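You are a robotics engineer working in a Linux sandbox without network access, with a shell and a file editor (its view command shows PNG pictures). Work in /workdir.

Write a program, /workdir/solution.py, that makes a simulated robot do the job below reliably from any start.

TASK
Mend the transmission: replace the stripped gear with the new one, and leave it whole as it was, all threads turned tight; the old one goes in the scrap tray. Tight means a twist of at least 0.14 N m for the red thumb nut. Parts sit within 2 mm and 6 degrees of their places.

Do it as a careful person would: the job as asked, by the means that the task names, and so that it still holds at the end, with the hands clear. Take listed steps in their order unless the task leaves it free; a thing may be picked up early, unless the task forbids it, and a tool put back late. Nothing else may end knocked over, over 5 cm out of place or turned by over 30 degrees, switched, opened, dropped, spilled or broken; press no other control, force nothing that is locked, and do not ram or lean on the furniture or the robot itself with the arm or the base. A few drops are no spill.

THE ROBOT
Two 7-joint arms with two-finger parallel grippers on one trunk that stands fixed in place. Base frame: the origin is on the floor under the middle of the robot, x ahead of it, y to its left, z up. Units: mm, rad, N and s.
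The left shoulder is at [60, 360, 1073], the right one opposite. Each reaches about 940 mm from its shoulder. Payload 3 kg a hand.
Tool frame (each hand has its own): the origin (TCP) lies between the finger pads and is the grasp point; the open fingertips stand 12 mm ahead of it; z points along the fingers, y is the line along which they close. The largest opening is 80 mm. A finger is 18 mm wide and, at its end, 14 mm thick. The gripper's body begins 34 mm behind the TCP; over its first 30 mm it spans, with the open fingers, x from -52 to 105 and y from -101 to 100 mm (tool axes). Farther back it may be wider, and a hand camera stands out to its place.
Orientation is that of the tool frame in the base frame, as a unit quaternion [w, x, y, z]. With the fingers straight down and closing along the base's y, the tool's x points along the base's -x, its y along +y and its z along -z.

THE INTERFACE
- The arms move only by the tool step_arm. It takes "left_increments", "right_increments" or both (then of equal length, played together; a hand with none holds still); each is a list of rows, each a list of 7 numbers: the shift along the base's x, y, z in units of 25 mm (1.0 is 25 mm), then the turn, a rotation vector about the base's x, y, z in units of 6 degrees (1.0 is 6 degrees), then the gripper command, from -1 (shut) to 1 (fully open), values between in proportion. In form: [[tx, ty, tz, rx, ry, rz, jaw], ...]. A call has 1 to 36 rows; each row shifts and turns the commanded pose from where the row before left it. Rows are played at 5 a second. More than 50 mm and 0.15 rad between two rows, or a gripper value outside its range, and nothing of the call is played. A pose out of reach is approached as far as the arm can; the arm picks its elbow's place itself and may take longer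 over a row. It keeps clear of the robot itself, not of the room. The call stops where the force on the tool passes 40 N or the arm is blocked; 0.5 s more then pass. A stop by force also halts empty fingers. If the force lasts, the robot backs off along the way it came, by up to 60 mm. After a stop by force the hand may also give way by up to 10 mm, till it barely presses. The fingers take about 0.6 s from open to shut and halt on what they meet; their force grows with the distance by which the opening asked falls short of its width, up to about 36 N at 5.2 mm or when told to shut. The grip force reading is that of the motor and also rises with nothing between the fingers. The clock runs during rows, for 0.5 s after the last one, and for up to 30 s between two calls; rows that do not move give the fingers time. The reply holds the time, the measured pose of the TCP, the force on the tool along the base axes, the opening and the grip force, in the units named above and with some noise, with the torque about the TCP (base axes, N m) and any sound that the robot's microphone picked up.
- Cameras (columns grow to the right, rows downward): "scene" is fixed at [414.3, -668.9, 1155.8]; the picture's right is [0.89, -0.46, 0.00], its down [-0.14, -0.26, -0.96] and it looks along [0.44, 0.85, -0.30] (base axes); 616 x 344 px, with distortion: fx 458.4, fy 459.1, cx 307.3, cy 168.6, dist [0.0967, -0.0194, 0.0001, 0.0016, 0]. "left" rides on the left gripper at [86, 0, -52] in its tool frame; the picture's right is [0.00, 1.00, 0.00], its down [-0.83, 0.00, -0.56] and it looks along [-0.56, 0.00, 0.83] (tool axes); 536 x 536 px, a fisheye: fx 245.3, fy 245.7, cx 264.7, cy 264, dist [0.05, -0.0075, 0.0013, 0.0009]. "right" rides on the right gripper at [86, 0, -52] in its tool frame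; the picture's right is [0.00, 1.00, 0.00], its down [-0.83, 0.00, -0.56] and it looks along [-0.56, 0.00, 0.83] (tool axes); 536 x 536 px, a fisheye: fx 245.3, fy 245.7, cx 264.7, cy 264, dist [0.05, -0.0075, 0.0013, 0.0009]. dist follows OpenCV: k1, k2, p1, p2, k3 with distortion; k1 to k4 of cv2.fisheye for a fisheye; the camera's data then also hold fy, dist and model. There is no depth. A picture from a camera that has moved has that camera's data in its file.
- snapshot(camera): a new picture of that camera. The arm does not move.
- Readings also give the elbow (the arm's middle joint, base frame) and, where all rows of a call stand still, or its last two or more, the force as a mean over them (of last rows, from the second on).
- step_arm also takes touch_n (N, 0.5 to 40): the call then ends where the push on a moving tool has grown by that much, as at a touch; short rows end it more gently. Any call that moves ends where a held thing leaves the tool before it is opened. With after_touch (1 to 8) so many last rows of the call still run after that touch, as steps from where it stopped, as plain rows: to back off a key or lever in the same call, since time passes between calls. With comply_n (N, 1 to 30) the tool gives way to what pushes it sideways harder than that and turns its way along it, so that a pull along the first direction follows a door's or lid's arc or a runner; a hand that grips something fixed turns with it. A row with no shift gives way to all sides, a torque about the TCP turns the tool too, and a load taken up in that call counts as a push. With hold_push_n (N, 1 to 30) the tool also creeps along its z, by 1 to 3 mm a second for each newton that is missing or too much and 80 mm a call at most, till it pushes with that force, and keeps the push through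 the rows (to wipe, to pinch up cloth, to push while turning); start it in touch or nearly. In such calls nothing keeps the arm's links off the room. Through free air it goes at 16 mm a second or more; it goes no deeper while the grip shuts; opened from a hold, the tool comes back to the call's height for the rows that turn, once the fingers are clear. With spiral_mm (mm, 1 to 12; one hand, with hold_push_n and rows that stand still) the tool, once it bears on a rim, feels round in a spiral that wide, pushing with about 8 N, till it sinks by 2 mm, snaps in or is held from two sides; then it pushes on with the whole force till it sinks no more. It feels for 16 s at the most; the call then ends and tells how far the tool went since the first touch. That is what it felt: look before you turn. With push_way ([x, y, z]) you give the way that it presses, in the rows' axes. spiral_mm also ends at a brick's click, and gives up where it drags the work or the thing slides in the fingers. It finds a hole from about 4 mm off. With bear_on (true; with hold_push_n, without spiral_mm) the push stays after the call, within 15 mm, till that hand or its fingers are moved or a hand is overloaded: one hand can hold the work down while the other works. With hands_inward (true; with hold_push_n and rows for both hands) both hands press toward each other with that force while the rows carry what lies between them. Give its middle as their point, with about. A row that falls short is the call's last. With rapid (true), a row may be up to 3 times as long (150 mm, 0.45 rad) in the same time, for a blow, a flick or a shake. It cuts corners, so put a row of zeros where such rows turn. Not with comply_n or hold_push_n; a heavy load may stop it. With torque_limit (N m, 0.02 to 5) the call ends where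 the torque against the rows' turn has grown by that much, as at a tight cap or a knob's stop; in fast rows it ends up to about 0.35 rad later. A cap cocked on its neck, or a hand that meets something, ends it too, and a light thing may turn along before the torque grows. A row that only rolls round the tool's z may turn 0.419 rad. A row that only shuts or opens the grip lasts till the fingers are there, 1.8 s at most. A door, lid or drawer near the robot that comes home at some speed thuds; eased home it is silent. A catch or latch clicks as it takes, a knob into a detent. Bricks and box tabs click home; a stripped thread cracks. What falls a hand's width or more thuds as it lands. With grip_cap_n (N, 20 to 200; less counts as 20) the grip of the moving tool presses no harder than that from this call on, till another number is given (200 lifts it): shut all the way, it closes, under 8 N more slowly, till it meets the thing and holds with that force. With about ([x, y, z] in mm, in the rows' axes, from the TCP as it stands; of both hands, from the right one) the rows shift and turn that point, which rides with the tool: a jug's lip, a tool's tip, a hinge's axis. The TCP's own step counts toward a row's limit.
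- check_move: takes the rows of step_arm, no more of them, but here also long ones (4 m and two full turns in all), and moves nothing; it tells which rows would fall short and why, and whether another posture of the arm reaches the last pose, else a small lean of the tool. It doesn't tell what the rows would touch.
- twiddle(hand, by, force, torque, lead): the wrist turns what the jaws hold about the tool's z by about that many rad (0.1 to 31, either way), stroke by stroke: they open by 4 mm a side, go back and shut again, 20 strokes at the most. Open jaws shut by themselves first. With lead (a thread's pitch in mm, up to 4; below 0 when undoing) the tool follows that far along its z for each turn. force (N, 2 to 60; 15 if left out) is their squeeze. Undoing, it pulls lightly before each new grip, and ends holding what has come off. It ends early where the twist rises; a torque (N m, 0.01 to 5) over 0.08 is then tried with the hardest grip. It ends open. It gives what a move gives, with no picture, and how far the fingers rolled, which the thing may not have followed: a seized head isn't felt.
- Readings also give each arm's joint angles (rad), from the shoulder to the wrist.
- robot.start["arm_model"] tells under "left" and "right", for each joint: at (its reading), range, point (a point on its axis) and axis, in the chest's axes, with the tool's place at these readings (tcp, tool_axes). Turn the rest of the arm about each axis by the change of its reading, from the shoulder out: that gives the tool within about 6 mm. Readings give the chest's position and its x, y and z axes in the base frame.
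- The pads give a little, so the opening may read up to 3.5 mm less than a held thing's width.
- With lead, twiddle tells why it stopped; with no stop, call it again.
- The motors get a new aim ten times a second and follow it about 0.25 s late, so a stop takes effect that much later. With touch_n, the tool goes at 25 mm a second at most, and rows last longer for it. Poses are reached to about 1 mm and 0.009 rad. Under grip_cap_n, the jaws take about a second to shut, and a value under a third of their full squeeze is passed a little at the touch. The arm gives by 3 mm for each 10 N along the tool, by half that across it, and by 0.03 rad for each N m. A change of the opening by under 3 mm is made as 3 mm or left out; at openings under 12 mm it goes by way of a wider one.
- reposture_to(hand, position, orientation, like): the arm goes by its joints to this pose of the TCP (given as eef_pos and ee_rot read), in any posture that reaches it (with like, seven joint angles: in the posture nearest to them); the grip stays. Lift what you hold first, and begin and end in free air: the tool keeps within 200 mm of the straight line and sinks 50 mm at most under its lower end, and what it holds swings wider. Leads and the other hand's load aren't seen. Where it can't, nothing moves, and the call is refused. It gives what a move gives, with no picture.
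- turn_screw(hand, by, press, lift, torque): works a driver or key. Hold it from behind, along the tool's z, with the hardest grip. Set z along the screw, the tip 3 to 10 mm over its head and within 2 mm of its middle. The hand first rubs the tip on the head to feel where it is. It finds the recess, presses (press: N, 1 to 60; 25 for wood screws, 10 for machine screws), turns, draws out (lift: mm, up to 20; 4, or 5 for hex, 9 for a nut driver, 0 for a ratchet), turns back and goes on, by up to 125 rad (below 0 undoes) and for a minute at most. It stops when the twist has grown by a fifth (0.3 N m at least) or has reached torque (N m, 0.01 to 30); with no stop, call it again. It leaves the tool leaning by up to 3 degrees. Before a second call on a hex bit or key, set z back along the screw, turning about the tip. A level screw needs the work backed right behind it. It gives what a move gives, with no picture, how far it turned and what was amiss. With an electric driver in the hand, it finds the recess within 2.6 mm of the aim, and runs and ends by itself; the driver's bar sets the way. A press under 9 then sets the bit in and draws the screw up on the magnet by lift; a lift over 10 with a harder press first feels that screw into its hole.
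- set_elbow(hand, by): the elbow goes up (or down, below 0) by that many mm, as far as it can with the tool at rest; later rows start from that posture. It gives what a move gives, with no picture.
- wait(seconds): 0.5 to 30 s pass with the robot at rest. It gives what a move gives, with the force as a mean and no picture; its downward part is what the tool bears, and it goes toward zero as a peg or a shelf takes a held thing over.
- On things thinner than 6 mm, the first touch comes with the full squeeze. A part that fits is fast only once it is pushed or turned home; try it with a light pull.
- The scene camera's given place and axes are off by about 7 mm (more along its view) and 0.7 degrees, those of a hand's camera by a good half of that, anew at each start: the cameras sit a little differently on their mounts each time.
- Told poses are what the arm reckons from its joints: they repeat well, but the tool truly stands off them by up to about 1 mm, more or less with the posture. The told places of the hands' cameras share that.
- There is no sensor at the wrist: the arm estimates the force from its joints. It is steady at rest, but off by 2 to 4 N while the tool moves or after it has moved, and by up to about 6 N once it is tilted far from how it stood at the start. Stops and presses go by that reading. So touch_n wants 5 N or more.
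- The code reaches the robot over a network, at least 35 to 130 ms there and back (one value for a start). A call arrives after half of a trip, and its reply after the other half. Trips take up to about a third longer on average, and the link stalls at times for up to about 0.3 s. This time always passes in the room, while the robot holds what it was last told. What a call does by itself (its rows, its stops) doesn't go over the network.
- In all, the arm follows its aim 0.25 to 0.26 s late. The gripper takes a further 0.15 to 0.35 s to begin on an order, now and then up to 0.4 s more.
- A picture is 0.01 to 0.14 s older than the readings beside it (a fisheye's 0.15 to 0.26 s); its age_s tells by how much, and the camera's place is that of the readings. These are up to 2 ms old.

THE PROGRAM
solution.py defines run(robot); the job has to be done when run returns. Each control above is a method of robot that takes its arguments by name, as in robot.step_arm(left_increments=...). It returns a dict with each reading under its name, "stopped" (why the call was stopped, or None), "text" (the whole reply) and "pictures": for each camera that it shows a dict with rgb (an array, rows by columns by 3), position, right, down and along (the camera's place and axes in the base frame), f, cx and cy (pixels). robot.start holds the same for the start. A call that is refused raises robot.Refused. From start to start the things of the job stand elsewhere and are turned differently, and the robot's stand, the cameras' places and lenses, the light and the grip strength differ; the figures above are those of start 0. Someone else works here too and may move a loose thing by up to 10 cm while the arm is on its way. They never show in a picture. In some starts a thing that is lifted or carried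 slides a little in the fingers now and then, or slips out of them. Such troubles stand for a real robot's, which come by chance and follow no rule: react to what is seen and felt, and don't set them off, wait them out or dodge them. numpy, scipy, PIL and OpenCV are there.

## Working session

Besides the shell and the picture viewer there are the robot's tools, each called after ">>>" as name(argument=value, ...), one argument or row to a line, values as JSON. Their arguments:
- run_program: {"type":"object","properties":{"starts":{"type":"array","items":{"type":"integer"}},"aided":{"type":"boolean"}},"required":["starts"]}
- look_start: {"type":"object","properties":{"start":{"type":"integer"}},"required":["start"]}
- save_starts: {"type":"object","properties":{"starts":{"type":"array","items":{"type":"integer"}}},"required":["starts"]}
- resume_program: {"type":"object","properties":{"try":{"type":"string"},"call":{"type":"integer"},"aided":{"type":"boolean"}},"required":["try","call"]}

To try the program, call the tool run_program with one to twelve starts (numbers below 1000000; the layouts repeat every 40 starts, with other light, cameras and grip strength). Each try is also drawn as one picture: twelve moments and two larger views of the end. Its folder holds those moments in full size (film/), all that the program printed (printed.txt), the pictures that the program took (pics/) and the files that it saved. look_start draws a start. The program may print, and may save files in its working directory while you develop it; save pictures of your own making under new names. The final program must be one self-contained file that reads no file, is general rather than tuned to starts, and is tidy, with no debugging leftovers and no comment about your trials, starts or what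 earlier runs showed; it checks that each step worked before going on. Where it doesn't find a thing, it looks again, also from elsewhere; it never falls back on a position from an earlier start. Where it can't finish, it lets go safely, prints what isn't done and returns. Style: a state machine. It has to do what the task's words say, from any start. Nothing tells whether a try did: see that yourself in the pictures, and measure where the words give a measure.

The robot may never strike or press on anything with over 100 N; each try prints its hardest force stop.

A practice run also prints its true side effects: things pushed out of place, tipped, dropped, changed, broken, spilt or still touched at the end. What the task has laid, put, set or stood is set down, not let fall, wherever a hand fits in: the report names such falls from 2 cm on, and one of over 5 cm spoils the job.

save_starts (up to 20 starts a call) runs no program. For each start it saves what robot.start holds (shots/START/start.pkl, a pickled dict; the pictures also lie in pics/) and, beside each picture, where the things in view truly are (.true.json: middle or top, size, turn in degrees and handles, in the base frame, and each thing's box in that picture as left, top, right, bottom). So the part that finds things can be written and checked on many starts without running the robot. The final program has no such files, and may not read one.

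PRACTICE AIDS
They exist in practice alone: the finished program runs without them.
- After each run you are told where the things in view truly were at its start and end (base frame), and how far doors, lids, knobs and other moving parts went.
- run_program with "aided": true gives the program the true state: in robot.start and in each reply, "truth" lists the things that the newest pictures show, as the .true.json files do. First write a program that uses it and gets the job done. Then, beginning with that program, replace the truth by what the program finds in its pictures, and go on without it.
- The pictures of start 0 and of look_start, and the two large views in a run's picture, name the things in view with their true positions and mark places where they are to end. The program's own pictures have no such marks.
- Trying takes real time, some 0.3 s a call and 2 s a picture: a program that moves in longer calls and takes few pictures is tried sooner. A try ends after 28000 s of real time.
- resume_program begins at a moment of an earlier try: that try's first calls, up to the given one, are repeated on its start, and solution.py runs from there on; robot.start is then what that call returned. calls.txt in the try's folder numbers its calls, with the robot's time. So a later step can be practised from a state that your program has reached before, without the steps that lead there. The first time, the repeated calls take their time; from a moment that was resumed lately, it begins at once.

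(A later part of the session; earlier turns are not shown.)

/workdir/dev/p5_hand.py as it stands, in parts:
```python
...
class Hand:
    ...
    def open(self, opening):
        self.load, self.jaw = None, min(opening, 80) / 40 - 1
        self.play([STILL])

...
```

```bash
cd /workdir/dev; sed -n 312,345p p7_job.py; cat x0.py; cat ed.py; ls ../runs | tail -30; cat ../runs/033_start19/log.txt | head -80
```

```text
        bench.mounted[part] = part.seat
        hand.move(at_level(hand.stance, self.safe_z()), 8)
        self.locate(GEARBOX)
        height = bench.height_on_shaft(hand.view, part)
        if height is not None and height > part.seat + 3:
            bench.mounted[part] = height
            raise Setback(f'the {part.name} stands {height - part.seat:.0f} mm proud of its seat')

    # The states

    def find_board(self):
        sightings = [sight_board(hand.picture(self.link.robot.start)) for hand in self.hands]
        lookouts = list(product(self.hands, (0, 150, -150)))
        while not any(whole for _, whole in sightings):
            if not lookouts:
                raise Setback('the repair board is nowhere to be seen')
            hand, aside = lookouts.pop(0)
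            glimpses = [board[:2] for board, _ in sightings if board is not None]
            x, y = glimpses[-1] if glimpses else hand.rest[:2] + (200, 0)
            self.employ(hand)
            hand.travel(hand.toward([x, y + aside, hand.rest[2] - 30]), hand.rest[2] - 30)
            sightings.append(sight_board(hand.look()))
        return next(board for board, whole in sightings if whole)

    def find_things(self, views):
        bench = self.bench
        bench.places.clear()
        for thing in (GEARBOX, TRAY, NEW_GEAR):
            if not any(bench.search(view, thing, bench.board, 300, swing)
                       for swing, view in product((20, 180), views)):
                raise Setback(f'the {thing.name} is nowhere to be seen')

    def touch_board(self):
        """The board's height, felt with the fingertips."""
import numpy as np
from scipy.spatial.transform import Rotation as R
def run(robot):
    side='right'
    last={}
    F=open('log.txt','w',buffering=1)
    def rep(tag,r):
        for t in r.get('truth') or []: last[t['name']]=t
        q=np.roll(r[side+'_ee_rot'],-1);yaw=(R.from_quat(q)*R.from_quat([0,1,0,0]).inv()).as_euler('ZYX',degrees=True)[0]
        print(tag,'t %.0f yaw %.2f'%(r['time'],yaw),np.round(r[side+'_eef_pos'],1),'F',r[side+'_ft_force'],'Tz',r[side+'_torque'][2],'w',r[side+'_gripper_width'],r[side+'_grasp_force'],'nut',last.get('red thumb nut',{}).get('yaw'),last.get('transmission',{}).get('yaw'),r.get('fingers rolled',''),r.get('heard') or '',r['stopped'] or '',file=F)
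        return r
    def step(rz,jaw,n=1,still=0,**k): return robot.step_arm(**{side+'_increments':[[0,0,0,0,0,rz/6/n,jaw]]*n+[[0,0,0,0,0,0,jaw]]*still},**k)
    jaw=robot.start[side+'_gripper_width']/40-1
import os; os.chdir('/workdir/dev')
def sub(f,a,b):
    s=open(f).read(); assert s.count(a)==1,(f,a,s.count(a)); open(f,'w').write(s.replace(a,b))
def swap(f,start,end,new):
    s=open(f).read(); a=s.index(start); b=s.index(end,a+1) if end else len(s); open(f,'w').write(s[:a]+new+s[b:])
029_start6
029_start8
029_start9
030_start9
031_start8
032_start0
032_start12
032_start15
032_start16
032_start17
032_start18
032_start19
032_start20
032_start25
032_start26
032_start3
032_start30
033_start19
033_start20
033_start26
033_start41
033_start47
033_start53
033_start54
033_start62
033_start63
033_start67
033_start71
033_start73
034_start19
  0     0  > survey
  1     2   > circle_board
 19    30    cal right [ 6.4 -3.4  5.4 -0.5  0.1  0.2] [738.8 -49.4 738.7   0.1]
 19    30    search box 300 True [734.  -50.  738.7  -0. ] pic 5
 19    30    search tray 300 True [748.7 146.1 738.7   0.1] pic 5
 19    30    search new 300 True [ 749.5 -230.6  745.7    4.8] pic 5
 25    58    level 747.8000000000001
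 25    58    cal right [ 6.5  1.7 -2.1 -0.5  0.1  0.2] [738.8 -49.4 747.8   0.2]
 25    58  > hood_off
 25    58   > reach_for hood [734.  -50.  747.8  -0. ]
 30    64     located hood True [734.5 -49.8 801.8   0.2] err [-0.5  0.2 -0.2  0.2] pic 6
 33    67     located hood True [734.4 -49.9 801.8   0.3] err [-0.6  0.1 -0.2  0.3] pic 7
 40    75    at right [733.7 -49.8 846.6   0.1  -0.2] part-tcp [  1.3  -0.2 -44.6]
 40    75   > take_hold hood
 41    77    ** HEARD pop
 42    79    ** HEARD snap
 43    80   > lay_aside [734.4 -49.9 747.8   0.3]
 44    83    ** TRUTH MOVED plate [ -97. -116.    1.] yaw -90.0 -90.0 tilt 0
 44    83    ** TRUTH MOVED nut [ -97. -116.    1.] yaw -90.0 -90.0 tilt 0
 44    83    ** TRUTH MOVED old [ -97. -116.    0.] yaw -90.0 -90.0 tilt 0
 44    83    ** TRUTH MOVED box [ -97. -116.    0.] yaw -90.0 -90.0 tilt 0
 46    84     search box 130 False [734.4 -49.9 747.8   0.3] pic 8
 46    84     search new 130 False [ 749.5 -230.6  754.8    4.8] pic 8
 46    84    > set_down [ 636.4 -164.9  792.4    0.     0. ]
 47    92     !! SETBACK the right hand has met something | hand [ 637.2 -165.6  846.6    0.2   -0. ] | stopped in row 7 (right hand): the force on the tool changed by as much as was asked; the commanded pose now lies on the row's line, as far along as t
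 47    92  > recover
 48    94   > lay_aside [734.4 -49.9 747.8   0.3]
 48    94    > set_down [ 636.4 -164.9  792.4    0.     0. ]
 49    98     !! SETBACK the right hand has met something | hand [ 637.3 -165.   846.8    0.3   -0.1] | stopped in row 7 (right hand): the force on the tool changed by as much as was asked; the commanded pose now lies on the row's line, as far along as t
 49    98   > let_go
 53   103  > hood_off
 53   103   > reach_for hood [734.4 -49.9 747.8   0.3]
 57   106      search box 130 False [734.4 -49.9 747.8   0.3] pic 9
 57   106      search hood 130 False [ 637.3 -165.   747.8    0.8] pic 9
 57   106      unconfirmed hood pic 9
 57   106      search hood 130 False [ 637.3 -165.   747.8    0.8] pic 9
 57   106      height hood None
 60   119      unconfirmed hood pic 10
 60   119      search hood 130 False [ 637.3 -165.   747.8    0.8] pic 10
 60   119      height hood None
 63   128      unconfirmed hood pic 11
 63   128      search hood 130 False [ 637.3 -165.   747.8    0.8] pic 11
 63   128      height hood None
 66   137      unconfirmed hood pic 12
 66   137      search hood 330 True [ 599.6 -186.8  747.8  -74.2] pic 12
 66   137     located hood False [ 599.6 -186.8  747.8  -74.2] err [-38.4 -22.8 -54.2 -74.2] pic 12
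 71   178      search box 130 False [734.4 -49.9 747.8   0.3] pic 13
 71   178      search hood 130 False [ 599.6 -186.8  747.8  -74.2] pic 13
 71   178      unconfirmed hood pic 13
 71   178      search hood 130 False [ 599.6 -186.8  747.8  -74.2] pic 13
 71   178      height hood None
 74   192      unconfirmed hood pic 14
 74   192      search hood 130 False [ 599.6 -186.8  747.8  -74.2] pic 14
 74   192      height hood None
 77   201      unconfirmed hood pic 15
 77   201       unconfirmed hood pic 15
 77   201      search hood 130 False [ 599.6 -186.8  747.8  -74.2] pic 15
 77   201      height hood None
 80   210      unconfirmed hood pic 16
 80   210      search hood 330 False [ 599.6 -186.8  747.8  -74.2] pic 16
 80   210      height hood None
 83   247      unconfirmed hood pic 17
 83   247      search hood 330 True [ 648.3 -226.3  747.8    2.4] pic 17
 83   247     located hood False [ 648.3 -226.3  747.8    2.4] err [ 10.3 -62.3 -54.2   2.4] pic 17
 87   282      search hood 130 False [ 648.3 -226.3  747.8    2.4] pic 18
 87   282      unconfirmed hood pic 18
 87   282      search hood 130 False [ 648.3 -226.3  747.8    2.4] pic 18
 87   282      height hood None
 90   292      unconfirmed hood pic 19
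 90   292      search hood 130 False [ 648.3 -226.3  747.8    2.4] pic 19
 90   292      height hood None
 93   301      unconfirmed hood pic 20
 93   301      search hood 130 True [ 634.8 -105.9  747.8   23.1] pic 20
 93   301     located hood False [ 634.8 -105.9  747.8   23.1] err [ -3.2  58.1 -54.2  23.1] pic 20
 97   310      search box 130 False [734.4 -49.9 747.8   0.3] pic 21
 97   310      search hood 130 False [ 634.8 -105.9  747.8   23.1] pic 21
 97   310      unconfirmed hood pic 21
 97   310      search hood 130 False [ 634.8 -105.9  747.8   23.1] pic 21
 97   310      height hood None
100   322      unconfirmed hood pic 22
```

```bash
cd /workdir; for r in runs/029_* runs/032_* runs/033_*; do echo "== $r"; grep -A8 "> take_hold hood" $r/log.txt | grep -E "HEARD|take_hold" | head -4; done 2>/dev/null | head -150; ls runs/034*; cat runs/034*/printed.txt | head -60; cat solution.py | tail -60
```

```text
== runs/029_start1
 37    72   > take_hold hood
 38    74    ** HEARD pop
358   844   > take_hold hood
377   868   ** HEARD snap
== runs/029_start10
 38    70   > take_hold hood
 40    74    ** HEARD pop
370   871   > take_hold hood
389   896   ** HEARD snap
== runs/029_start11
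 36    71   > take_hold hood
 38    75    ** HEARD pop
336   812   > take_hold hood
355   837   ** HEARD snap
== runs/029_start12
 38    73   > take_hold hood
 39    75    ** HEARD pop
 66   117   > take_hold hood
 90   156   > take_hold hood
== runs/029_start14
 37    74   > take_hold hood
 39    78    ** HEARD pop
331   830   > take_hold hood
348   855   ** HEARD snap
== runs/029_start2
 38    73   > take_hold hood
 39    75    ** HEARD pop
330   826   > take_hold hood
349   851   ** HEARD snap
== runs/029_start3
 39    71   > take_hold hood
 41    75    ** HEARD pop
 60   100   > take_hold hood
== runs/029_start31
 38    71   > take_hold hood
 40    75    ** HEARD pop
328   783   > take_hold hood
346   807   ** HEARD snap
== runs/029_start5
 39    72   > take_hold hood
 41    76    ** HEARD pop
334   812   > take_hold hood
353   838   ** HEARD snap
== runs/029_start6
 37    72   > take_hold hood
 39    76    ** HEARD pop
368   858   > take_hold hood
387   883   ** HEARD snap
== runs/029_start8
 39    73   > take_hold hood
 40    75    ** HEARD pop
369   908   > take_hold hood
388   932   ** HEARD snap
== runs/029_start9
 38    72   > take_hold hood
 39    74    ** HEARD pop
356  1018   > take_hold hood
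375  1044   ** HEARD snap
== runs/032_start0
 39    72   > take_hold hood
 40    74    ** HEARD pop
334   799   > take_hold hood
353   823   ** HEARD snap
== runs/032_start12
 39    72   > take_hold hood
 40    74    ** HEARD pop
336   814   > take_hold hood
356   840   ** HEARD snap
== runs/032_start15
 36    71   > take_hold hood
 38    76    ** HEARD pop
364   878   > take_hold hood
383   903   ** HEARD snap
== runs/032_start16
 37    71   > take_hold hood
 39    75    ** HEARD pop
323   800   > take_hold hood
342   825   ** HEARD snap
== runs/032_start17
 39    70   > take_hold hood
 40    72    ** HEARD pop
370   850   > take_hold hood
387   873   ** HEARD snap
== runs/032_start18
 40    71   > take_hold hood
 42    75    ** HEARD pop
360   862   > take_hold hood
377   886   ** HEARD snap
== runs/032_start19
 37    70   > take_hold hood
 38    72    ** HEARD pop
359   842   > take_hold hood
362   849    ** HEARD thud
== runs/032_start20
 39    73   > take_hold hood
 40    75    ** HEARD pop
 64   115   > take_hold hood
350   848   > take_hold hood
== runs/032_start25
 36    68   > take_hold hood
 38    72    ** HEARD pop
385   870   > take_hold hood
401   891   ** HEARD snap
== runs/032_start26
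 39    73   > take_hold hood
 40    75    ** HEARD pop
577  1152   > take_hold hood
595  1176   ** HEARD snap
== runs/032_start3
 40    70   > take_hold hood
 42    74    ** HEARD pop
362   814   > take_hold hood
379   838   ** HEARD snap
== runs/032_start30
 40    74   > take_hold hood
 42    78    ** HEARD pop
346   841   > take_hold hood
365   867   ** HEARD snap
== runs/033_start19
 40    75   > take_hold hood
 41    77    ** HEARD pop
 42    79    ** HEARD snap
== runs/033_start20
 39    76   > take_hold hood
 40    78    ** HEARD pop
== runs/033_start26
 37    73   > take_hold hood
 39    77    ** HEARD pop
346   836   > take_hold hood
365   863   ** HEARD snap
== runs/033_start41
 38    80   > take_hold hood
 40    84    ** HEARD pop
351   855   > take_hold hood
370   882   ** HEARD snap
== runs/033_start47
 40    75   > take_hold hood
 41    77    ** HEARD pop
373   866   > take_hold hood
393   893   ** HEARD snap
== runs/033_start53
 40    75   > take_hold hood
 42    79    ** HEARD pop
352   839   > take_hold hood
368   863   ** HEARD snap
== runs/033_start54
 38    74   > take_hold hood
 40    78    ** HEARD pop
346   840   > take_hold hood
calls.txt
film
film.png
log.txt
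printed.txt
solution.py
import numpy as np
from scipy.spatial.transform import Rotation as R
def run(robot):
    side='right' if robot.start['right_eef_pos'][2]<robot.start['left_eef_pos'][2] else 'left'
    last={}
    F=open('log.txt','w',buffering=1)
    np.set_printoptions(suppress=True,precision=1)
    def rep(tag,r):
        for t in r.get('truth') or []: last[t['name']]=t
        g=lambda n:(last.get(n,{}).get('centre'),last.get(n,{}).get('tilt'))
        print(tag,'t %.1f'%r['time'],np.round(r[side+'_eef_pos'],1),'F',r[side+'_ft_force'],'w',r[side+'_gripper_width'],r[side+'_grasp_force'],'hood',*g('clear gear hood'),'box',*g('transmission'),r.get('heard') or '',(r.get('stopped') or '')[:80],file=F)
        return r
    def step(d,jaw,n=1,still=0,**k):
        d=np.r_[d,np.zeros(6-len(d))]/([25]*3+[6]*3)/n
        return robot.step_arm(**{side+'_increments':[[*map(float,d),jaw]]*n+[[0,0,0,0,0,0,jaw]]*still},**k)
    jaw=robot.start[side+'_gripper_width']/40-1
    rep('wait',robot.wait(seconds=1))
    rep('shut',step([0,0,0],-1,2,grip_cap_n=25))
    rep('wait',robot.wait(seconds=1))
    for i in range(8): rep('up',step([0,0,.7],-1,1,3))
    for i in range(3): rep('down',step([0,0,-2],-1,1,3))
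    rep('press',step([0,0,0],-1,8,hold_push_n=26))
    rep('ease',step([0,0,6],-1,3,3))
    for i in range(12): rep('up',step([0,0,.7],-1,1,3))
    for i in range(4): rep('down',step([0,0,-2],-1,1,3))
    rep('press',step([0,0,0],-1,8,hold_push_n=26))
    rep('open',step([0,0,0],jaw,1))
    rep('ease',step([0,0,6],jaw,3,3))
    rep('wait',robot.wait(seconds=1))
    rep('shut',step([0,0,0],-1,2,grip_cap_n=25))
    rep('wait',robot.wait(seconds=1))
    for i in range(8): rep('up',step([0,0,.7],-1,1,3))
```

```bash
cd /workdir; cat runs/034_start19/log.txt; sed -n 36,50p runs/033_start19/calls.txt | cut -c1-400
```

```text
wait t 76.2 [733.7 -50.  846.8] F [-3.0, -0.6, -0.2] w 54.0 0.1 hood [735.0, -60.0, 828.0] 0 box [735.0, -48.0, 797.0] 0  
shut t 78.5 [733.6 -50.2 846. ] F [-5.4, -3.3, 1.0] w 34.0 22.1 hood [735.0, -59.0, 828.0] 0 box [735.0, -48.0, 797.0] 0  
wait t 80.1 [733.7 -50.2 846. ] F [-5.4, -3.1, 1.1] w 34.0 22.0 hood [735.0, -59.0, 828.0] 0 box [735.0, -48.0, 797.0] 0  
up t 81.5 [733.7 -50.2 846. ] F [-4.8, -2.7, 0.4] w 34.0 21.6 hood [735.0, -59.0, 828.0] 0 box [735.0, -48.0, 797.0] 0  
up t 82.9 [733.9 -49.9 847.5] F [-2.0, -1.9, 1.0] w 34.0 22.0 hood [735.0, -59.0, 830.0] 0 box [735.0, -48.0, 797.0] 0 pop 
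up t 84.3 [733.9 -49.9 847.6] F [-2.1, -1.9, 1.1] w 34.0 21.8 hood [735.0, -59.0, 830.0] 0 box [735.0, -48.0, 797.0] 0  
up t 85.7 [733.8 -50.1 848.7] F [-1.7, -1.5, 1.5] w 34.0 21.9 hood [735.0, -59.0, 831.0] 0 box [735.0, -48.0, 797.0] 0  
up t 87.1 [733.8 -50.1 849.7] F [-1.0, -0.6, 1.5] w 34.0 21.7 hood [735.0, -59.0, 832.0] 0 box [735.0, -48.0, 797.0] 0  
up t 88.5 [733.6 -49.9 850.3] F [-1.1, -1.9, 0.5] w 34.0 22.2 hood [735.0, -59.0, 833.0] 0 box [735.0, -48.0, 797.0] 0  
up t 90.0 [733.6 -49.9 850.3] F [-1.0, -2.0, 0.5] w 34.0 21.7 hood [735.0, -59.0, 833.0] 0 box [735.0, -48.0, 797.0] 0  
up t 91.4 [734.  -50.2 851.4] F [-1.4, -1.9, -0.5] w 34.0 22.0 hood [735.0, -59.0, 834.0] 0 box [735.0, -48.0, 797.0] 0  
down t 92.8 [733.8 -50.1 849.8] F [-1.3, -2.0, -1.2] w 34.0 22.1 hood [735.0, -59.0, 832.0] 0 box [735.0, -48.0, 797.0] 0  
down t 94.2 [733.8 -50.2 847.8] F [-1.6, -0.9, -1.7] w 34.0 21.6 hood [735.0, -59.0, 830.0] 0 box [735.0, -48.0, 797.0] 0  
down t 95.7 [733.8 -50.1 847. ] F [-2.1, -1.6, 1.6] w 34.0 21.8 hood [735.0, -59.0, 829.0] 0 box [735.0, -48.0, 797.0] 0  
press t 97.9 [735.3 -49.9 842.5] F [-12.0, -9.3, 25.5] w 34.0 22.0 hood [735.0, -59.0, 828.0] 0 box [735.0, -48.0, 797.0] 0 snap 
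ease t 99.7 [735.2 -49.9 842.5] F [-6.9, -7.1, 15.8] w 34.0 22.2 hood [735.0, -59.0, 828.0] 0 box [735.0, -48.0, 797.0] 0  
up t 101.1 [735.3 -49.9 842.5] F [-6.7, -7.0, 15.7] w 34.0 21.4 hood [735.0, -59.0, 828.0] 0 box [735.0, -48.0, 797.0] 0  
up t 102.5 [735.3 -49.9 842.4] F [-6.0, -6.6, 14.0] w 34.0 22.1 hood [735.0, -59.0, 828.0] 0 box [735.0, -48.0, 797.0] 0  
up t 103.9 [735.3 -49.8 842.5] F [-5.3, -6.3, 12.4] w 34.0 22.0 hood [735.0, -59.0, 828.0] 0 box [735.0, -48.0, 797.0] 0  
up t 105.4 [735.3 -49.8 842.5] F [-5.2, -6.3, 12.3] w 34.0 22.2 hood [735.0, -59.0, 828.0] 0 box [735.0, -47.0, 797.0] 0  
up t 106.8 [735.3 -49.8 842.5] F [-4.4, -5.8, 10.4] w 34.0 22.2 hood [735.0, -59.0, 828.0] 0 box [735.0, -47.0, 797.0] 0  
up t 108.2 [735.3 -49.8 842.5] F [-1.3, -3.4, 8.3] w 34.0 22.5 hood [735.0, -59.0, 828.0] 0 box [735.0, -47.0, 797.0] 0  
up t 109.6 [735.3 -49.8 842.5] F [-1.5, -3.2, 8.3] w 34.0 21.9 hood [735.0, -59.0, 828.0] 0 box [735.0, -47.0, 797.0] 0  
up t 111.0 [735.3 -49.7 842.5] F [-2.8, -4.7, 7.2] w 34.0 21.7 hood [735.0, -59.0, 828.0] 0 box [735.0, -47.0, 797.0] 0  
up t 112.5 [735.2 -49.7 842.5] F [0.3, -2.5, 4.9] w 34.0 22.1 hood [735.0, -59.0, 828.0] 0 box [735.0, -47.0, 797.0] 0  
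up t 113.9 [735.2 -49.7 842.5] F [0.2, -2.5, 4.9] w 34.0 21.6 hood [735.0, -59.0, 828.0] 0 box [735.0, -47.0, 797.0] 0  
up t 115.3 [735.1 -49.7 842.5] F [-1.1, -4.2, 3.9] w 34.0 21.8 hood [735.0, -59.0, 828.0] 0 box [735.0, -47.0, 797.0] 0  
up t 116.7 [735.1 -49.7 842.5] F [-0.5, -3.8, 2.3] w 34.0 21.9 hood [735.0, -59.0, 828.0] 0 box [735.0, -47.0, 797.0] 0  
down t 118.1 [735.1 -49.7 842.5] F [-4.1, -4.3, 6.0] w 34.0 22.2 hood [735.0, -59.0, 828.0] 0 box [735.0, -47.0, 797.0] 0  
down t 119.5 [735.1 -49.6 842.5] F [-3.3, -5.3, 8.8] w 34.0 21.6 hood [735.0, -59.0, 828.0] 0 box [735.0, -47.0, 797.0] 0  
down t 121.0 [735.1 -49.6 842.5] F [-4.9, -3.7, 12.0] w 34.0 21.6 hood [735.0, -59.0, 828.0] 0 box [735.0, -47.0, 797.0] 0  
down t 122.4 [735.1 -49.6 842.5] F [-3.9, -4.8, 15.0] w 34.0 21.8 hood [735.0, -59.0, 828.0] 0 box [735.0, -47.0, 797.0] 0  
press t 124.6 [735.3 -49.5 842.4] F [-9.8, -7.8, 27.0] w 34.0 22.0 hood [735.0, -59.0, 828.0] 0 box [735.0, -47.0, 797.0] 0  
open t 126.7 [735.1 -49.5 842.5] F [-2.9, -1.5, 1.3] w 54.1 0.0 hood [735.0, -59.0, 828.0] 0 box [735.0, -47.0, 797.0] 0  
ease t 128.5 [735.3 -49.5 842.3] F [-3.7, -4.1, 15.1] w 54.1 0.1 hood [735.0, -59.0, 828.0] 0 box [735.0, -47.0, 797.0] 0  
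wait t 130.1 [735.3 -49.4 842.3] F [-3.7, -4.4, 15.2] w 54.1 0.4 hood [735.0, -59.0, 828.0] 0 box [735.0, -47.0, 797.0] 0  
shut t 132.6 [735.4 -49.5 842.4] F [-5.2, -3.6, 14.0] w 34.0 22.7 hood [735.0, -59.0, 828.0] 0 box [735.0, -47.0, 797.0] 0  
wait t 134.2 [735.4 -49.5 842.4] F [-5.0, -3.4, 13.9] w 34.0 22.4 hood [735.0, -59.0, 828.0] 0 box [735.0, -47.0, 797.0] 0  
up t 135.7 [735.4 -49.4 842.4] F [-4.3, -3.1, 12.3] w 34.0 21.8 hood [735.0, -59.0, 828.0] 0 box [735.0, -47.0, 797.0] 0  
up t 137.1 [735.4 -49.4 842.4] F [-3.4, -2.5, 10.6] w 34.0 22.1 hood [735.0, -59.0, 828.0] 0 box [735.0, -47.0, 797.0] 0  
up t 138.5 [735.4 -49.4 842.4] F [-3.4, -2.6, 10.6] w 34.0 21.6 hood [735.0, -59.0, 828.0] 0 box [735.0, -47.0, 797.0] 0  
up t 139.9 [735.4 -49.4 842.4] F [-2.8, -2.1, 9.1] w 34.0 22.3 hood [735.0, -59.0, 828.0] 0 box [735.0, -47.0, 797.0] 0  
up t 141.3 [735.4 -49.4 842.4] F [-1.9, -1.7, 7.2] w 34.0 22.1 hood [735.0, -59.0, 828.0] 0 box [735.0, -47.0, 797.0] 0  
up t 142.7 [735.4 -49.4 842.4] F [-1.7, -2.0, 7.1] w 34.0 21.7 hood [735.0, -59.0, 828.0] 0 box [735.0, -47.0, 797.0] 0  
up t 144.2 [735.3 -49.4 842.4] F [-0.9, -1.4, 5.5] w 34.0 22.6 hood [735.0, -59.0, 828.0] 0 box [735.0, -47.0, 797.0] 0  
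up t 145.6 [735.3 -49.4 842.4] F [-2.5, -0.8, 4.3] w 34.0 21.7 hood [735.0, -59.0, 828.0] 0 box [735.0, -47.0, 797.0] 0  
36 70.0 s step_arm
37 71.9 s step_arm
38 72.7 s step_arm
39 73.8 s step_arm
40 74.6 s step_arm
41 76.8 s step_arm
42 78.9 s step_arm
43 80.2 s step_arm
44 82.7 s step_arm
45 83.8 s wait
46 83.9 s snapshot
47 92.3 s step_arm
48 93.9 s step_arm
49 97.9 s step_arm
50 99.0 s step_arm
```

```bash
cd /workdir; cat > dev/z0.py <<'P'
import numpy as np
from scipy.spatial.transform import Rotation as R
def run(robot):
    side='right' if robot.start['right_eef_pos'][2]<robot.start['left_eef_pos'][2] else 'left'
    last={}
    F=open('log.txt','w',buffering=1)
    np.set_printoptions(suppress=True,precision=1)
    def rep(tag,r):
        for t in r.get('truth') or []: last[t['name']]=t
        g=lambda n:(last.get(n,{}).get('centre'),last.get(n,{}).get('tilt'))
        print(tag,'t %.1f'%r['time'],np.round(r[side+'_eef_pos'],1),'F',r[side+'_ft_force'],'T',r[side+'_torque'],'w',r[side+'_gripper_width'],r[side+'_grasp_force'],'hood',*g('clear gear hood'),'box',*g('transmission'),r.get('heard') or '',(r.get('stopped') or '')[:80],file=F)
        return r
    def step(d,jaw,n=1,still=0,**k):
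        d=np.r_[d,np.zeros(6-len(d))]/([25]*3+[6]*3)/n
        return robot.step_arm(**{side+'_increments':[[*map(float,d),jaw]]*n+[[0,0,0,0,0,0,jaw]]*still},**k)
    jaw=robot.start[side+'_gripper_width']/40-1
P
cat dev/z0.py > solution.py; cat >> solution.py <<'P'
    rep('start',robot.start)
    rep('wait',robot.wait(seconds=1))
    rep('up',step([0,0,5],-1,2,2))
    rep('wait',robot.wait(seconds=1))
    rep('down',step([0,0,-10],-1,2,2))
    rep('wait',robot.wait(seconds=1))
    for i in range(14): rep('down',step([0,0,-2],-1,1,2))
    for i in range(6): rep('up',step([0,0,1],-1,1,2))
    for i in range(4): rep('up',step([0,0,3],-1,1,2))
P
```

```text
(no output)
```

>>> resume_program(
  try="033_start19",
  call=42,
  aided=true,
)

```text
start 19: the program ran to its end; ended at 116 s after 29 calls; force stops 1, the hardest at 41 N; side effects: none; picture: runs/035_start19/film.png
truly, at the start (base frame, mm): new gear middle [750.0, -230.0, 759.0], turned -90.0 degrees; pressure plate middle [735.0, -50.0, 828.0], turned -90.0 degrees; red thumb nut middle [735.0, -50.0, 841.0], turned -90.0 degrees; clear gear hood middle [735.0, -60.0, 828.0], turned -90.0 degrees; stripped gear middle [735.0, -50.0, 818.0], turned -90.0 degrees; spur scrap top [750.0, 145.0, 752.0], turned -90.0 degrees; scrap tray middle [750.0, 145.0, 760.0], turned -90.0 degrees; transmission middle [735.0, -48.0, 797.0], turned -90.0 degrees
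truly, at the end (base frame, mm): new gear middle [750.0, -230.0, 759.0], turned -90.0 degrees; pressure plate middle [736.0, -49.0, 828.0], turned -90.0 degrees; red thumb nut middle [736.0, -49.0, 841.0], turned -90.0 degrees; clear gear hood middle [736.0, -58.0, 828.0], turned -90.0 degrees; stripped gear middle [736.0, -49.0, 818.0], turned -90.0 degrees; spur scrap top [750.0, 145.0, 752.0], turned -90.0 degrees; transmission middle [736.0, -47.0, 797.0], turned -90.0 degrees; repair board middle [740.0, -50.0, 753.0], turned -90.0 degrees; scrap tray middle [750.0, 145.0, 760.0], turned -90.0 degrees; transmission leaflet middle [1029.0, -30.0, 873.0], turned -90.0 degrees
```

```bash
cd /workdir; cat runs/035*/log.txt
```

```text
start t 78.5 [733.8 -49.7 872.5] F [-1.8, -0.2, -2.3] T [0.09, -0.12, 0.05] w 18.1 0.0 hood [735.0, -58.0, 828.0] 0 box [735.0, -47.0, 797.0] 0 snap stopped in row 6 (right hand): the held thing left the tool; the commanded pose 
wait t 80.2 [734.  -49.9 872.5] F [-1.3, -1.4, -1.2] T [0.12, -0.13, 0.01] w 0.0 5.2 hood [735.0, -58.0, 828.0] 0 box [735.0, -47.0, 797.0] 0  
up t 81.6 [734.3 -49.5 877.3] F [-2.5, 0.1, -1.0] T [-0.04, -0.2, -0.11] w 0.0 4.7 hood [735.0, -58.0, 828.0] 0 box [735.0, -47.0, 797.0] 0  
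wait t 83.2 [734.3 -49.5 877.3] F [-2.5, 0.2, -1.0] T [-0.06, -0.2, -0.1] w 0.0 5.2 hood [735.0, -58.0, 828.0] 0 box [735.0, -47.0, 797.0] 0  
down t 84.6 [734.2 -50.  866.9] F [-1.0, -1.4, -0.8] T [0.08, -0.03, 0.18] w 0.0 4.5 hood [735.0, -58.0, 828.0] 0 box [735.0, -47.0, 797.0] 0  
wait t 86.2 [734.2 -50.1 867. ] F [-1.0, -1.5, -0.8] T [0.07, -0.03, 0.18] w 0.0 4.9 hood [735.0, -58.0, 828.0] 0 box [735.0, -47.0, 797.0] 0  
down t 87.4 [734.  -49.8 866.4] F [-1.7, -1.1, 1.0] T [0.07, -0.1, 0.12] w 0.0 4.8 hood [735.0, -58.0, 828.0] 0 box [735.0, -47.0, 797.0] 0  
down t 88.7 [734.  -49.8 866.3] F [-3.2, -1.7, 5.1] T [0.05, -0.08, 0.12] w 0.0 4.7 hood [735.0, -58.0, 828.0] 0 box [735.0, -47.0, 797.0] 0  
down t 89.9 [734.1 -49.7 866.3] F [-4.8, -2.5, 8.4] T [0.02, -0.08, 0.12] w 0.0 4.9 hood [735.0, -58.0, 828.0] 0 box [735.0, -47.0, 797.0] 0  
down t 91.1 [734.2 -49.7 866.3] F [-6.4, -3.3, 11.6] T [0.01, -0.05, 0.11] w 0.0 4.9 hood [735.0, -58.0, 828.0] 0 box [735.0, -47.0, 797.0] 0  
down t 92.3 [734.3 -49.7 866.2] F [-8.0, -3.9, 15.0] T [0.0, -0.02, 0.12] w 0.0 4.7 hood [736.0, -58.0, 828.0] 0 box [735.0, -47.0, 797.0] 0  
down t 93.5 [734.3 -49.6 866.2] F [-7.2, -5.0, 17.9] T [-0.01, -0.02, 0.12] w 0.0 4.8 hood [736.0, -58.0, 828.0] 0 box [735.0, -47.0, 797.0] 0  
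down t 94.8 [734.4 -49.5 866.2] F [-8.8, -5.8, 21.3] T [-0.03, 0.01, 0.12] w 0.0 4.5 hood [736.0, -58.0, 828.0] 0 box [736.0, -47.0, 797.0] 0  
down t 96.0 [734.5 -49.4 866.1] F [-10.3, -6.5, 24.5] T [-0.02, 0.04, 0.13] w 0.0 4.5 hood [736.0, -58.0, 828.0] 0 box [736.0, -47.0, 797.0] 0  
down t 97.2 [734.4 -49.6 866.2] F [-11.8, -7.3, 27.8] T [-0.04, 0.06, 0.11] w 0.0 5.2 hood [736.0, -58.0, 828.0] 0 box [736.0, -47.0, 797.0] 0  
down t 98.4 [734.5 -49.5 866.2] F [-13.4, -8.1, 31.1] T [-0.04, 0.1, 0.11] w 0.0 5.2 hood [736.0, -58.0, 828.0] 0 box [736.0, -47.0, 797.0] 0  
down t 99.6 [734.6 -49.4 866.1] F [-12.6, -6.9, 33.9] T [-0.04, 0.1, 0.11] w 0.0 4.5 hood [736.0, -58.0, 828.0] 0 box [736.0, -47.0, 797.0] 0  
down t 100.9 [736.7 -48.8 866.5] F [-3.4, -3.1, 3.1] T [0.13, -0.1, -0.05] w 0.0 0.1 hood [736.0, -58.0, 828.0] 0 box [736.0, -47.0, 797.0] 0  stopped in row 3 (right hand): the force on the tool passed its limit at 41 N (t
down t 102.1 [736.6 -48.9 866.5] F [-1.9, -1.2, 3.6] T [0.19, -0.14, -0.04] w 0.0 0.1 hood [736.0, -58.0, 828.0] 0 box [736.0, -47.0, 797.0] 0  
down t 103.3 [736.7 -48.9 866.4] F [-3.3, -1.8, 6.8] T [0.15, -0.09, -0.06] w 0.0 0.0 hood [736.0, -58.0, 828.0] 0 box [736.0, -47.0, 797.0] 0  
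up t 104.5 [736.7 -48.9 866.4] F [-2.7, -1.5, 5.4] T [0.16, -0.12, -0.07] w 0.0 0.1 hood [736.0, -58.0, 828.0] 0 box [736.0, -47.0, 797.0] 0  
up t 105.8 [736.7 -48.9 866.5] F [-2.0, -1.3, 3.7] T [0.18, -0.12, -0.06] w 0.0 0.2 hood [736.0, -58.0, 828.0] 0 box [736.0, -47.0, 797.0] 0  
up t 107.0 [736.7 -48.9 866.5] F [-1.3, -1.0, 2.0] T [0.19, -0.16, -0.07] w 0.0 0.0 hood [736.0, -58.0, 828.0] 0 box [736.0, -47.0, 797.0] 0  
up t 108.2 [736.6 -49.  866.5] F [-0.7, -0.7, 0.4] T [0.2, -0.18, -0.05] w 0.0 0.0 hood [736.0, -58.0, 828.0] 0 box [736.0, -47.0, 797.0] 0  
up t 109.4 [736.6 -49.  866.5] F [-0.7, -0.6, 0.5] T [0.19, -0.16, -0.07] w 0.0 0.0 hood [736.0, -58.0, 828.0] 0 box [736.0, -47.0, 797.0] 0  
up t 110.6 [736.4 -49.7 867. ] F [-1.7, -1.0, -3.1] T [0.05, -0.16, -0.02] w 0.0 0.0 hood [736.0, -58.0, 828.0] 0 box [736.0, -47.0, 797.0] 0  
up t 111.8 [736.3 -49.6 870. ] F [-1.4, -2.2, -2.0] T [0.19, -0.11, 0.01] w 0.0 0.1 hood [736.0, -58.0, 828.0] 0 box [736.0, -47.0, 797.0] 0  
up t 113.1 [736.2 -49.5 872.9] F [-2.6, -0.8, -2.1] T [0.08, -0.25, -0.01] w 0.0 0.0 hood [736.0, -58.0, 828.0] 0 box [736.0, -47.0, 797.0] 0  
up t 114.3 [736.3 -49.5 876. ] F [-4.1, -0.8, -1.1] T [0.1, -0.42, -0.08] w 0.0 0.1 hood [736.0, -58.0, 828.0] 0 box [736.0, -47.0, 797.0] 0  
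up t 115.5 [736.2 -49.6 879.4] F [-2.6, -0.9, -1.8] T [0.07, -0.26, -0.11] w 0.0 0.0 hood [736.0, -58.0, 828.0] 0 box [736.0, -47.0, 797.0] 0  
```

```bash
cd /workdir; cat dev/z0.py > solution.py; cat >> solution.py <<'P'
    rep('start',robot.start)
    rep('up',step([0,0,5],-1,1,0))
    rep('wait',robot.wait(seconds=1))
    rep('up',step([0,0,5],-1,1,0))
    rep('wait',robot.wait(seconds=1))
    for i in range(3): rep('up',step([0,0,5],-1,1,2))
    rep('wait',robot.wait(seconds=1))
P
```

```text
(no output)
```

>>> resume_program(
  try="033_start19",
  call=41,
  aided=true,
)

```text
start 19: the program ran to its end; ended at 87 s after 8 calls; force stops 0; side effects: spur hood is still touched; picture: runs/036_start19/film.png
truly, at the start (base frame, mm): new gear middle [750.0, -230.0, 759.0], turned -90.0 degrees; pressure plate middle [735.0, -50.0, 828.0], turned -90.0 degrees; red thumb nut middle [735.0, -50.0, 841.0], turned -90.0 degrees; clear gear hood middle [735.0, -60.0, 828.0], turned -90.0 degrees; stripped gear middle [735.0, -50.0, 818.0], turned -90.0 degrees; spur scrap top [750.0, 145.0, 752.0], turned -90.0 degrees; scrap tray middle [750.0, 145.0, 760.0], turned -90.0 degrees; transmission middle [735.0, -48.0, 797.0], turned -90.0 degrees
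truly, at the end (base frame, mm): new gear middle [750.0, -230.0, 759.0], turned -90.0 degrees; pressure plate middle [735.0, -50.0, 852.0], turned -90.0 degrees; red thumb nut middle [735.0, -50.0, 865.0], turned -90.0 degrees; clear gear hood middle [735.0, -59.0, 853.0], turned -90.0 degrees; stripped gear middle [735.0, -50.0, 842.0], turned -90.0 degrees; spur scrap top [750.0, 145.0, 752.0], turned -90.0 degrees; transmission middle [735.0, -48.0, 821.0], turned -90.0 degrees; repair board middle [740.0, -50.0, 753.0], turned -90.0 degrees; scrap tray middle [750.0, 145.0, 760.0], turned -90.0 degrees; transmission leaflet middle [1029.0, -30.0, 873.0], turned -90.0 degrees
```

```bash
cd /workdir; cat runs/036*/log.txt
```

```text
start t 76.8 [733.8 -49.8 846.3] F [-1.7, -2.1, 0.1] T [-0.13, -0.13, 0.03] w 33.9 22.5 hood [735.0, -59.0, 829.0] 0 box [735.0, -48.0, 797.0] 0 pop 
up t 77.7 [733.1 -49.8 847.1] F [-1.3, -0.6, -8.2] T [-0.1, 0.0, 0.03] w 33.9 22.4 hood [734.0, -59.0, 829.0] 0 box [734.0, -48.0, 798.0] 0 snap 
wait t 79.3 [733.9 -50.  848.3] F [-1.5, -1.1, -8.1] T [-0.02, -0.03, -0.02] w 33.9 22.4 hood [735.0, -59.0, 830.0] 0 box [735.0, -48.0, 799.0] 0  
up t 80.1 [734.2 -50.1 855.9] F [-1.3, -1.0, -8.7] T [0.14, -0.11, 0.03] w 33.9 22.1 hood [735.0, -59.0, 838.0] 0 box [735.0, -48.0, 806.0] 0  
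wait t 81.7 [734.1 -50.1 855.6] F [-1.6, -1.2, -9.0] T [0.16, -0.13, 0.06] w 33.9 22.1 hood [735.0, -59.0, 838.0] 0 box [735.0, -48.0, 806.0] 0  
up t 82.9 [733.9 -50.4 860.4] F [-1.2, 0.4, -7.0] T [-0.11, -0.02, -0.04] w 33.9 22.7 hood [735.0, -59.0, 843.0] 0 box [735.0, -48.0, 811.0] 0  
up t 84.1 [733.7 -49.8 865.6] F [-1.3, 0.1, -7.6] T [-0.07, -0.06, 0.1] w 33.9 22.3 hood [735.0, -59.0, 847.0] 0 box [735.0, -48.0, 816.0] 0  
up t 85.4 [733.9 -50.1 871.1] F [-2.5, -1.1, -8.5] T [0.07, -0.3, -0.04] w 33.9 22.2 hood [735.0, -59.0, 853.0] 0 box [735.0, -48.0, 821.0] 0  
wait t 87.0 [733.8 -50.1 871.1] F [-2.5, -1.0, -8.5] T [0.07, -0.3, -0.06] w 33.9 22.7 hood [735.0, -59.0, 853.0] 0 box [735.0, -48.0, 821.0] 0  
```

```bash
cd /workdir; cat dev/z0.py > solution.py; cat >> solution.py <<'P'
    rep('start',robot.start)
    for i in range(10): rep('up',step([0,0,.7],-1,1,1))
    rep('wait',robot.wait(seconds=1))
P
```

```text
(no output)
```

>>> resume_program(
  try="033_start19",
  call=41,
  aided=true,
)

```text
start 19: the program ran to its end; ended at 89 s after 11 calls; force stops 0; side effects: spur hood is still touched; picture: runs/037_start19/film.png
truly, at the start (base frame, mm): new gear middle [750.0, -230.0, 759.0], turned -90.0 degrees; pressure plate middle [735.0, -50.0, 828.0], turned -90.0 degrees; red thumb nut middle [735.0, -50.0, 841.0], turned -90.0 degrees; clear gear hood middle [735.0, -60.0, 828.0], turned -90.0 degrees; stripped gear middle [735.0, -50.0, 818.0], turned -90.0 degrees; spur scrap top [750.0, 145.0, 752.0], turned -90.0 degrees; scrap tray middle [750.0, 145.0, 760.0], turned -90.0 degrees; transmission middle [735.0, -48.0, 797.0], turned -90.0 degrees
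truly, at the end (base frame, mm): new gear middle [750.0, -230.0, 759.0], turned -90.0 degrees; pressure plate middle [735.0, -49.0, 832.0], turned -90.0 degrees; red thumb nut middle [735.0, -49.0, 845.0], turned -90.0 degrees; clear gear hood middle [735.0, -59.0, 833.0], turned -90.0 degrees; stripped gear middle [735.0, -49.0, 822.0], turned -90.0 degrees; spur scrap top [750.0, 145.0, 752.0], turned -90.0 degrees; transmission middle [735.0, -47.0, 802.0], turned -90.0 degrees; repair board middle [740.0, -50.0, 753.0], turned -90.0 degrees; scrap tray middle [750.0, 145.0, 760.0], turned -90.0 degrees; transmission leaflet middle [1029.0, -30.0, 873.0], turned -90.0 degrees
```

```bash
cd /workdir; cat runs/037*/log.txt;  cat dev/z0.py > solution.py; cat >> solution.py <<'P'
    rep('start',robot.start)
    rep('up',step([0,0,7],-1,2,2))
    for k in range(3):
        rep('down',step([0,0,-7],-1,5,2))
        rep('open',step([0,0,0],0.3,1))
        rep('shut',step([0,0,0],-1,2,grip_cap_n=25))
        rep('up',step([0,0,7],-1,10,2))
P
```

```text
start t 76.8 [733.8 -49.8 846.3] F [-1.7, -2.1, 0.1] T [-0.13, -0.13, 0.03] w 33.9 22.5 hood [735.0, -59.0, 829.0] 0 box [735.0, -48.0, 797.0] 0 pop 
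up t 77.8 [733.8 -49.7 846.3] F [-2.4, -2.4, 0.4] T [-0.14, -0.12, 0.0] w 33.9 22.5 hood [735.0, -59.0, 829.0] 0 box [735.0, -48.0, 797.0] 0  
up t 78.9 [733.8 -50.6 846.4] F [-2.0, -2.2, -2.5] T [-0.02, -0.02, 0.11] w 33.9 22.1 hood [735.0, -59.0, 828.0] 0 box [735.0, -48.0, 797.0] 0 snap 
up t 79.9 [733.5 -50.  846.3] F [-1.0, -2.2, -4.7] T [-0.04, -0.05, 0.03] w 33.9 21.7 hood [735.0, -59.0, 829.0] 0 box [735.0, -47.0, 797.0] 0  
up t 80.9 [733.5 -50.1 846.2] F [-1.3, -0.8, -6.3] T [0.01, -0.07, 0.03] w 33.9 22.1 hood [735.0, -59.0, 828.0] 0 box [735.0, -48.0, 797.0] 0  
up t 81.9 [733.4 -50.1 846.4] F [-1.9, 0.2, -8.6] T [-0.04, -0.06, 0.04] w 33.9 22.2 hood [734.0, -59.0, 829.0] 0 box [734.0, -48.0, 797.0] 0  
up t 82.9 [734.2 -49.3 848. ] F [-1.5, 0.1, -8.3] T [-0.04, -0.18, 0.01] w 33.9 21.7 hood [735.0, -58.0, 830.0] 0 box [735.0, -47.0, 799.0] 0  
up t 84.0 [734.2 -49.5 848.2] F [-1.5, 0.1, -8.4] T [-0.04, -0.18, 0.02] w 33.9 21.9 hood [735.0, -58.0, 830.0] 0 box [735.0, -47.0, 799.0] 0  
up t 85.0 [734.2 -49.7 849. ] F [-1.5, 0.1, -8.4] T [-0.07, -0.18, 0.01] w 33.9 22.4 hood [735.0, -59.0, 831.0] 0 box [735.0, -47.0, 800.0] 0  
up t 86.0 [734.2 -49.8 849.4] F [-1.4, 0.1, -8.4] T [-0.06, -0.19, 0.02] w 33.9 22.4 hood [735.0, -59.0, 831.0] 0 box [735.0, -47.0, 800.0] 0  
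up t 87.0 [734.4 -49.9 850.9] F [-1.8, 0.5, -9.5] T [-0.08, -0.24, -0.02] w 33.9 22.2 hood [735.0, -59.0, 833.0] 0 box [735.0, -47.0, 802.0] 0  
wait t 88.6 [734.4 -49.9 850.8] F [-1.8, 0.4, -9.5] T [-0.07, -0.25, -0.01] w 33.9 21.8 hood [735.0, -59.0, 833.0] 0 box [735.0, -47.0, 802.0] 0  
```

>>> resume_program(
  try="033_start19",
  call=41,
  aided=true,
)

```text
start 19: the program ran to its end; ended at 104 s after 13 calls; force stops 0; side effects: spur hood is still touched; picture: runs/038_start19/film.png
truly, at the start (base frame, mm): new gear middle [750.0, -230.0, 759.0], turned -90.0 degrees; pressure plate middle [735.0, -50.0, 828.0], turned -90.0 degrees; red thumb nut middle [735.0, -50.0, 841.0], turned -90.0 degrees; clear gear hood middle [735.0, -60.0, 828.0], turned -90.0 degrees; stripped gear middle [735.0, -50.0, 818.0], turned -90.0 degrees; spur scrap top [750.0, 145.0, 752.0], turned -90.0 degrees; scrap tray middle [750.0, 145.0, 760.0], turned -90.0 degrees; transmission middle [735.0, -48.0, 797.0], turned -90.0 degrees
truly, at the end (base frame, mm): new gear middle [750.0, -230.0, 759.0], turned -90.0 degrees; pressure plate middle [736.0, -49.0, 832.0], turned -90.0 degrees; red thumb nut middle [736.0, -49.0, 845.0], turned -90.0 degrees; clear gear hood middle [736.0, -59.0, 832.0], turned -90.0 degrees; stripped gear middle [736.0, -49.0, 822.0], turned -90.0 degrees; spur scrap top [750.0, 145.0, 752.0], turned -90.0 degrees; transmission middle [736.0, -47.0, 801.0], turned -90.0 degrees; repair board middle [740.0, -50.0, 753.0], turned -90.0 degrees; scrap tray middle [750.0, 145.0, 760.0], turned -90.0 degrees; transmission leaflet middle [1029.0, -30.0, 873.0], turned -90.0 degrees
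```

```bash
cd /workdir; cat runs/038*/log.txt
```

```text
start t 76.8 [733.8 -49.8 846.3] F [-1.7, -2.1, 0.1] T [-0.13, -0.13, 0.03] w 33.9 22.5 hood [735.0, -59.0, 829.0] 0 box [735.0, -48.0, 797.0] 0 pop 
up t 78.2 [733.7 -49.4 849.8] F [-2.2, -1.2, -8.6] T [0.03, -0.15, -0.03] w 33.9 23.0 hood [735.0, -58.0, 832.0] 0 box [735.0, -47.0, 800.0] 0 snap 
down t 80.3 [734.4 -50.3 846.4] F [0.4, -2.7, -0.8] T [0.09, -0.1, 0.12] w 33.9 22.4 hood [735.0, -59.0, 828.0] 0 box [735.0, -48.0, 797.0] 0  
open t 81.7 [733.5 -49.6 846.5] F [-0.2, -2.2, -0.1] T [0.24, -0.02, 0.06] w 51.9 0.0 hood [735.0, -59.0, 828.0] 0 box [735.0, -48.0, 797.0] 0  
shut t 83.7 [733.6 -50.1 846.3] F [-3.6, -4.4, 0.7] T [0.21, -0.18, 0.05] w 34.0 21.7 hood [735.0, -59.0, 828.0] 0 box [735.0, -48.0, 797.0] 0  
up t 86.7 [734.3 -49.4 850.5] F [0.1, -2.7, -10.0] T [0.25, 0.06, -0.05] w 33.9 21.5 hood [736.0, -58.0, 833.0] 0 box [736.0, -47.0, 802.0] 0  
down t 88.7 [734.1 -50.1 846.4] F [-1.2, -1.9, -3.0] T [0.18, -0.06, 0.14] w 33.9 21.6 hood [736.0, -59.0, 828.0] 0 box [736.0, -47.0, 797.0] 0  
open t 89.9 [734.2 -50.1 846.6] F [0.0, -0.6, -2.1] T [0.09, -0.09, 0.13] w 51.9 0.1 hood [736.0, -59.0, 828.0] 0 box [736.0, -47.0, 797.0] 0  
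shut t 92.1 [734.1 -50.1 846.4] F [0.0, -0.5, -2.1] T [0.1, -0.1, 0.13] w 34.0 21.4 hood [736.0, -59.0, 828.0] 0 box [736.0, -47.0, 797.0] 0  
up t 95.2 [734.  -50.  850.9] F [-2.3, -0.7, -10.6] T [0.0, -0.24, -0.03] w 33.9 21.1 hood [736.0, -59.0, 833.0] 0 box [736.0, -48.0, 802.0] 0  
down t 97.2 [734.3 -49.8 846.4] F [-3.3, -1.7, -2.2] T [0.17, -0.24, -0.03] w 33.9 21.6 hood [736.0, -59.0, 828.0] 0 box [736.0, -47.0, 797.0] 0  
open t 98.4 [734.3 -49.8 846.5] F [-2.2, -1.4, -1.2] T [0.16, -0.25, -0.05] w 51.9 0.1 hood [736.0, -59.0, 828.0] 0 box [736.0, -47.0, 797.0] 0  
shut t 100.6 [734.3 -49.8 846.3] F [-2.1, -1.4, -1.1] T [0.18, -0.25, -0.04] w 33.9 21.7 hood [736.0, -59.0, 828.0] 0 box [736.0, -47.0, 797.0] 0  
up t 103.6 [734.  -50.1 850.6] F [-2.6, 0.1, -9.9] T [-0.08, -0.2, 0.04] w 33.9 21.6 hood [736.0, -59.0, 832.0] 0 box [736.0, -47.0, 801.0] 0  
```

```bash
cd /workdir; cat dev/z0.py > solution.py; cat >> solution.py <<'P'
    rep('start',robot.start)
    rep('up',step([0,0,7],-1,2,2))
    rep('down',step([0,0,-7],-1,5,2))
    def reseat():
        rep('  press',step([0,0,0],-1,4,hold_push_n=14))
        rep('  ease',step([0,0,6],-1,2,2))
    for name,d in (('rx+',[0,0,0,1,0,0]),('rx-',[0,0,0,-1,0,0]),('ry+',[0,0,0,0,1,0]),('ry-',[0,0,0,0,-1,0]),('rz',[0,0,0,0,0,1]),('x',[1,0,0,0,0,0]),('y',[0,1,0,0,0,0]),('y-',[0,-1,0,0,0,0])):
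        d=np.array(d,float); n=0
        for i in range(4):
            r=rep(name,step(d,-1,1,2)); n+=1
            if 'pop' in str(r.get('heard')): break
        r=rep(' back',step(-n*d,-1,n,2))
P
```

```text
(no output)
```

>>> resume_program(
  try="033_start19",
  call=41,
  aided=true,
)

```text
start 19: the program ran to its end; ended at 134 s after 42 calls; force stops 0; side effects: spur hood is still touched; picture: runs/039_start19/film.png
truly, at the start (base frame, mm): new gear middle [750.0, -230.0, 759.0], turned -90.0 degrees; pressure plate middle [735.0, -50.0, 828.0], turned -90.0 degrees; red thumb nut middle [735.0, -50.0, 841.0], turned -90.0 degrees; clear gear hood middle [735.0, -60.0, 828.0], turned -90.0 degrees; stripped gear middle [735.0, -50.0, 818.0], turned -90.0 degrees; spur scrap top [750.0, 145.0, 752.0], turned -90.0 degrees; scrap tray middle [750.0, 145.0, 760.0], turned -90.0 degrees; transmission middle [735.0, -48.0, 797.0], turned -90.0 degrees
truly, at the end (base frame, mm): new gear middle [750.0, -230.0, 759.0], turned -90.0 degrees; pressure plate middle [734.0, -50.0, 828.0], turned -89.0 degrees; red thumb nut middle [734.0, -50.0, 841.0], turned -89.0 degrees; clear gear hood middle [734.0, -60.0, 828.0], turned -89.0 degrees; stripped gear middle [734.0, -50.0, 818.0], turned -89.0 degrees; spur scrap top [750.0, 145.0, 752.0], turned -90.0 degrees; transmission middle [734.0, -48.0, 797.0], turned -89.0 degrees; repair board middle [740.0, -50.0, 753.0], turned -90.0 degrees; scrap tray middle [750.0, 145.0, 760.0], turned -90.0 degrees; transmission leaflet middle [1029.0, -30.0, 873.0], turned -90.0 degrees
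```

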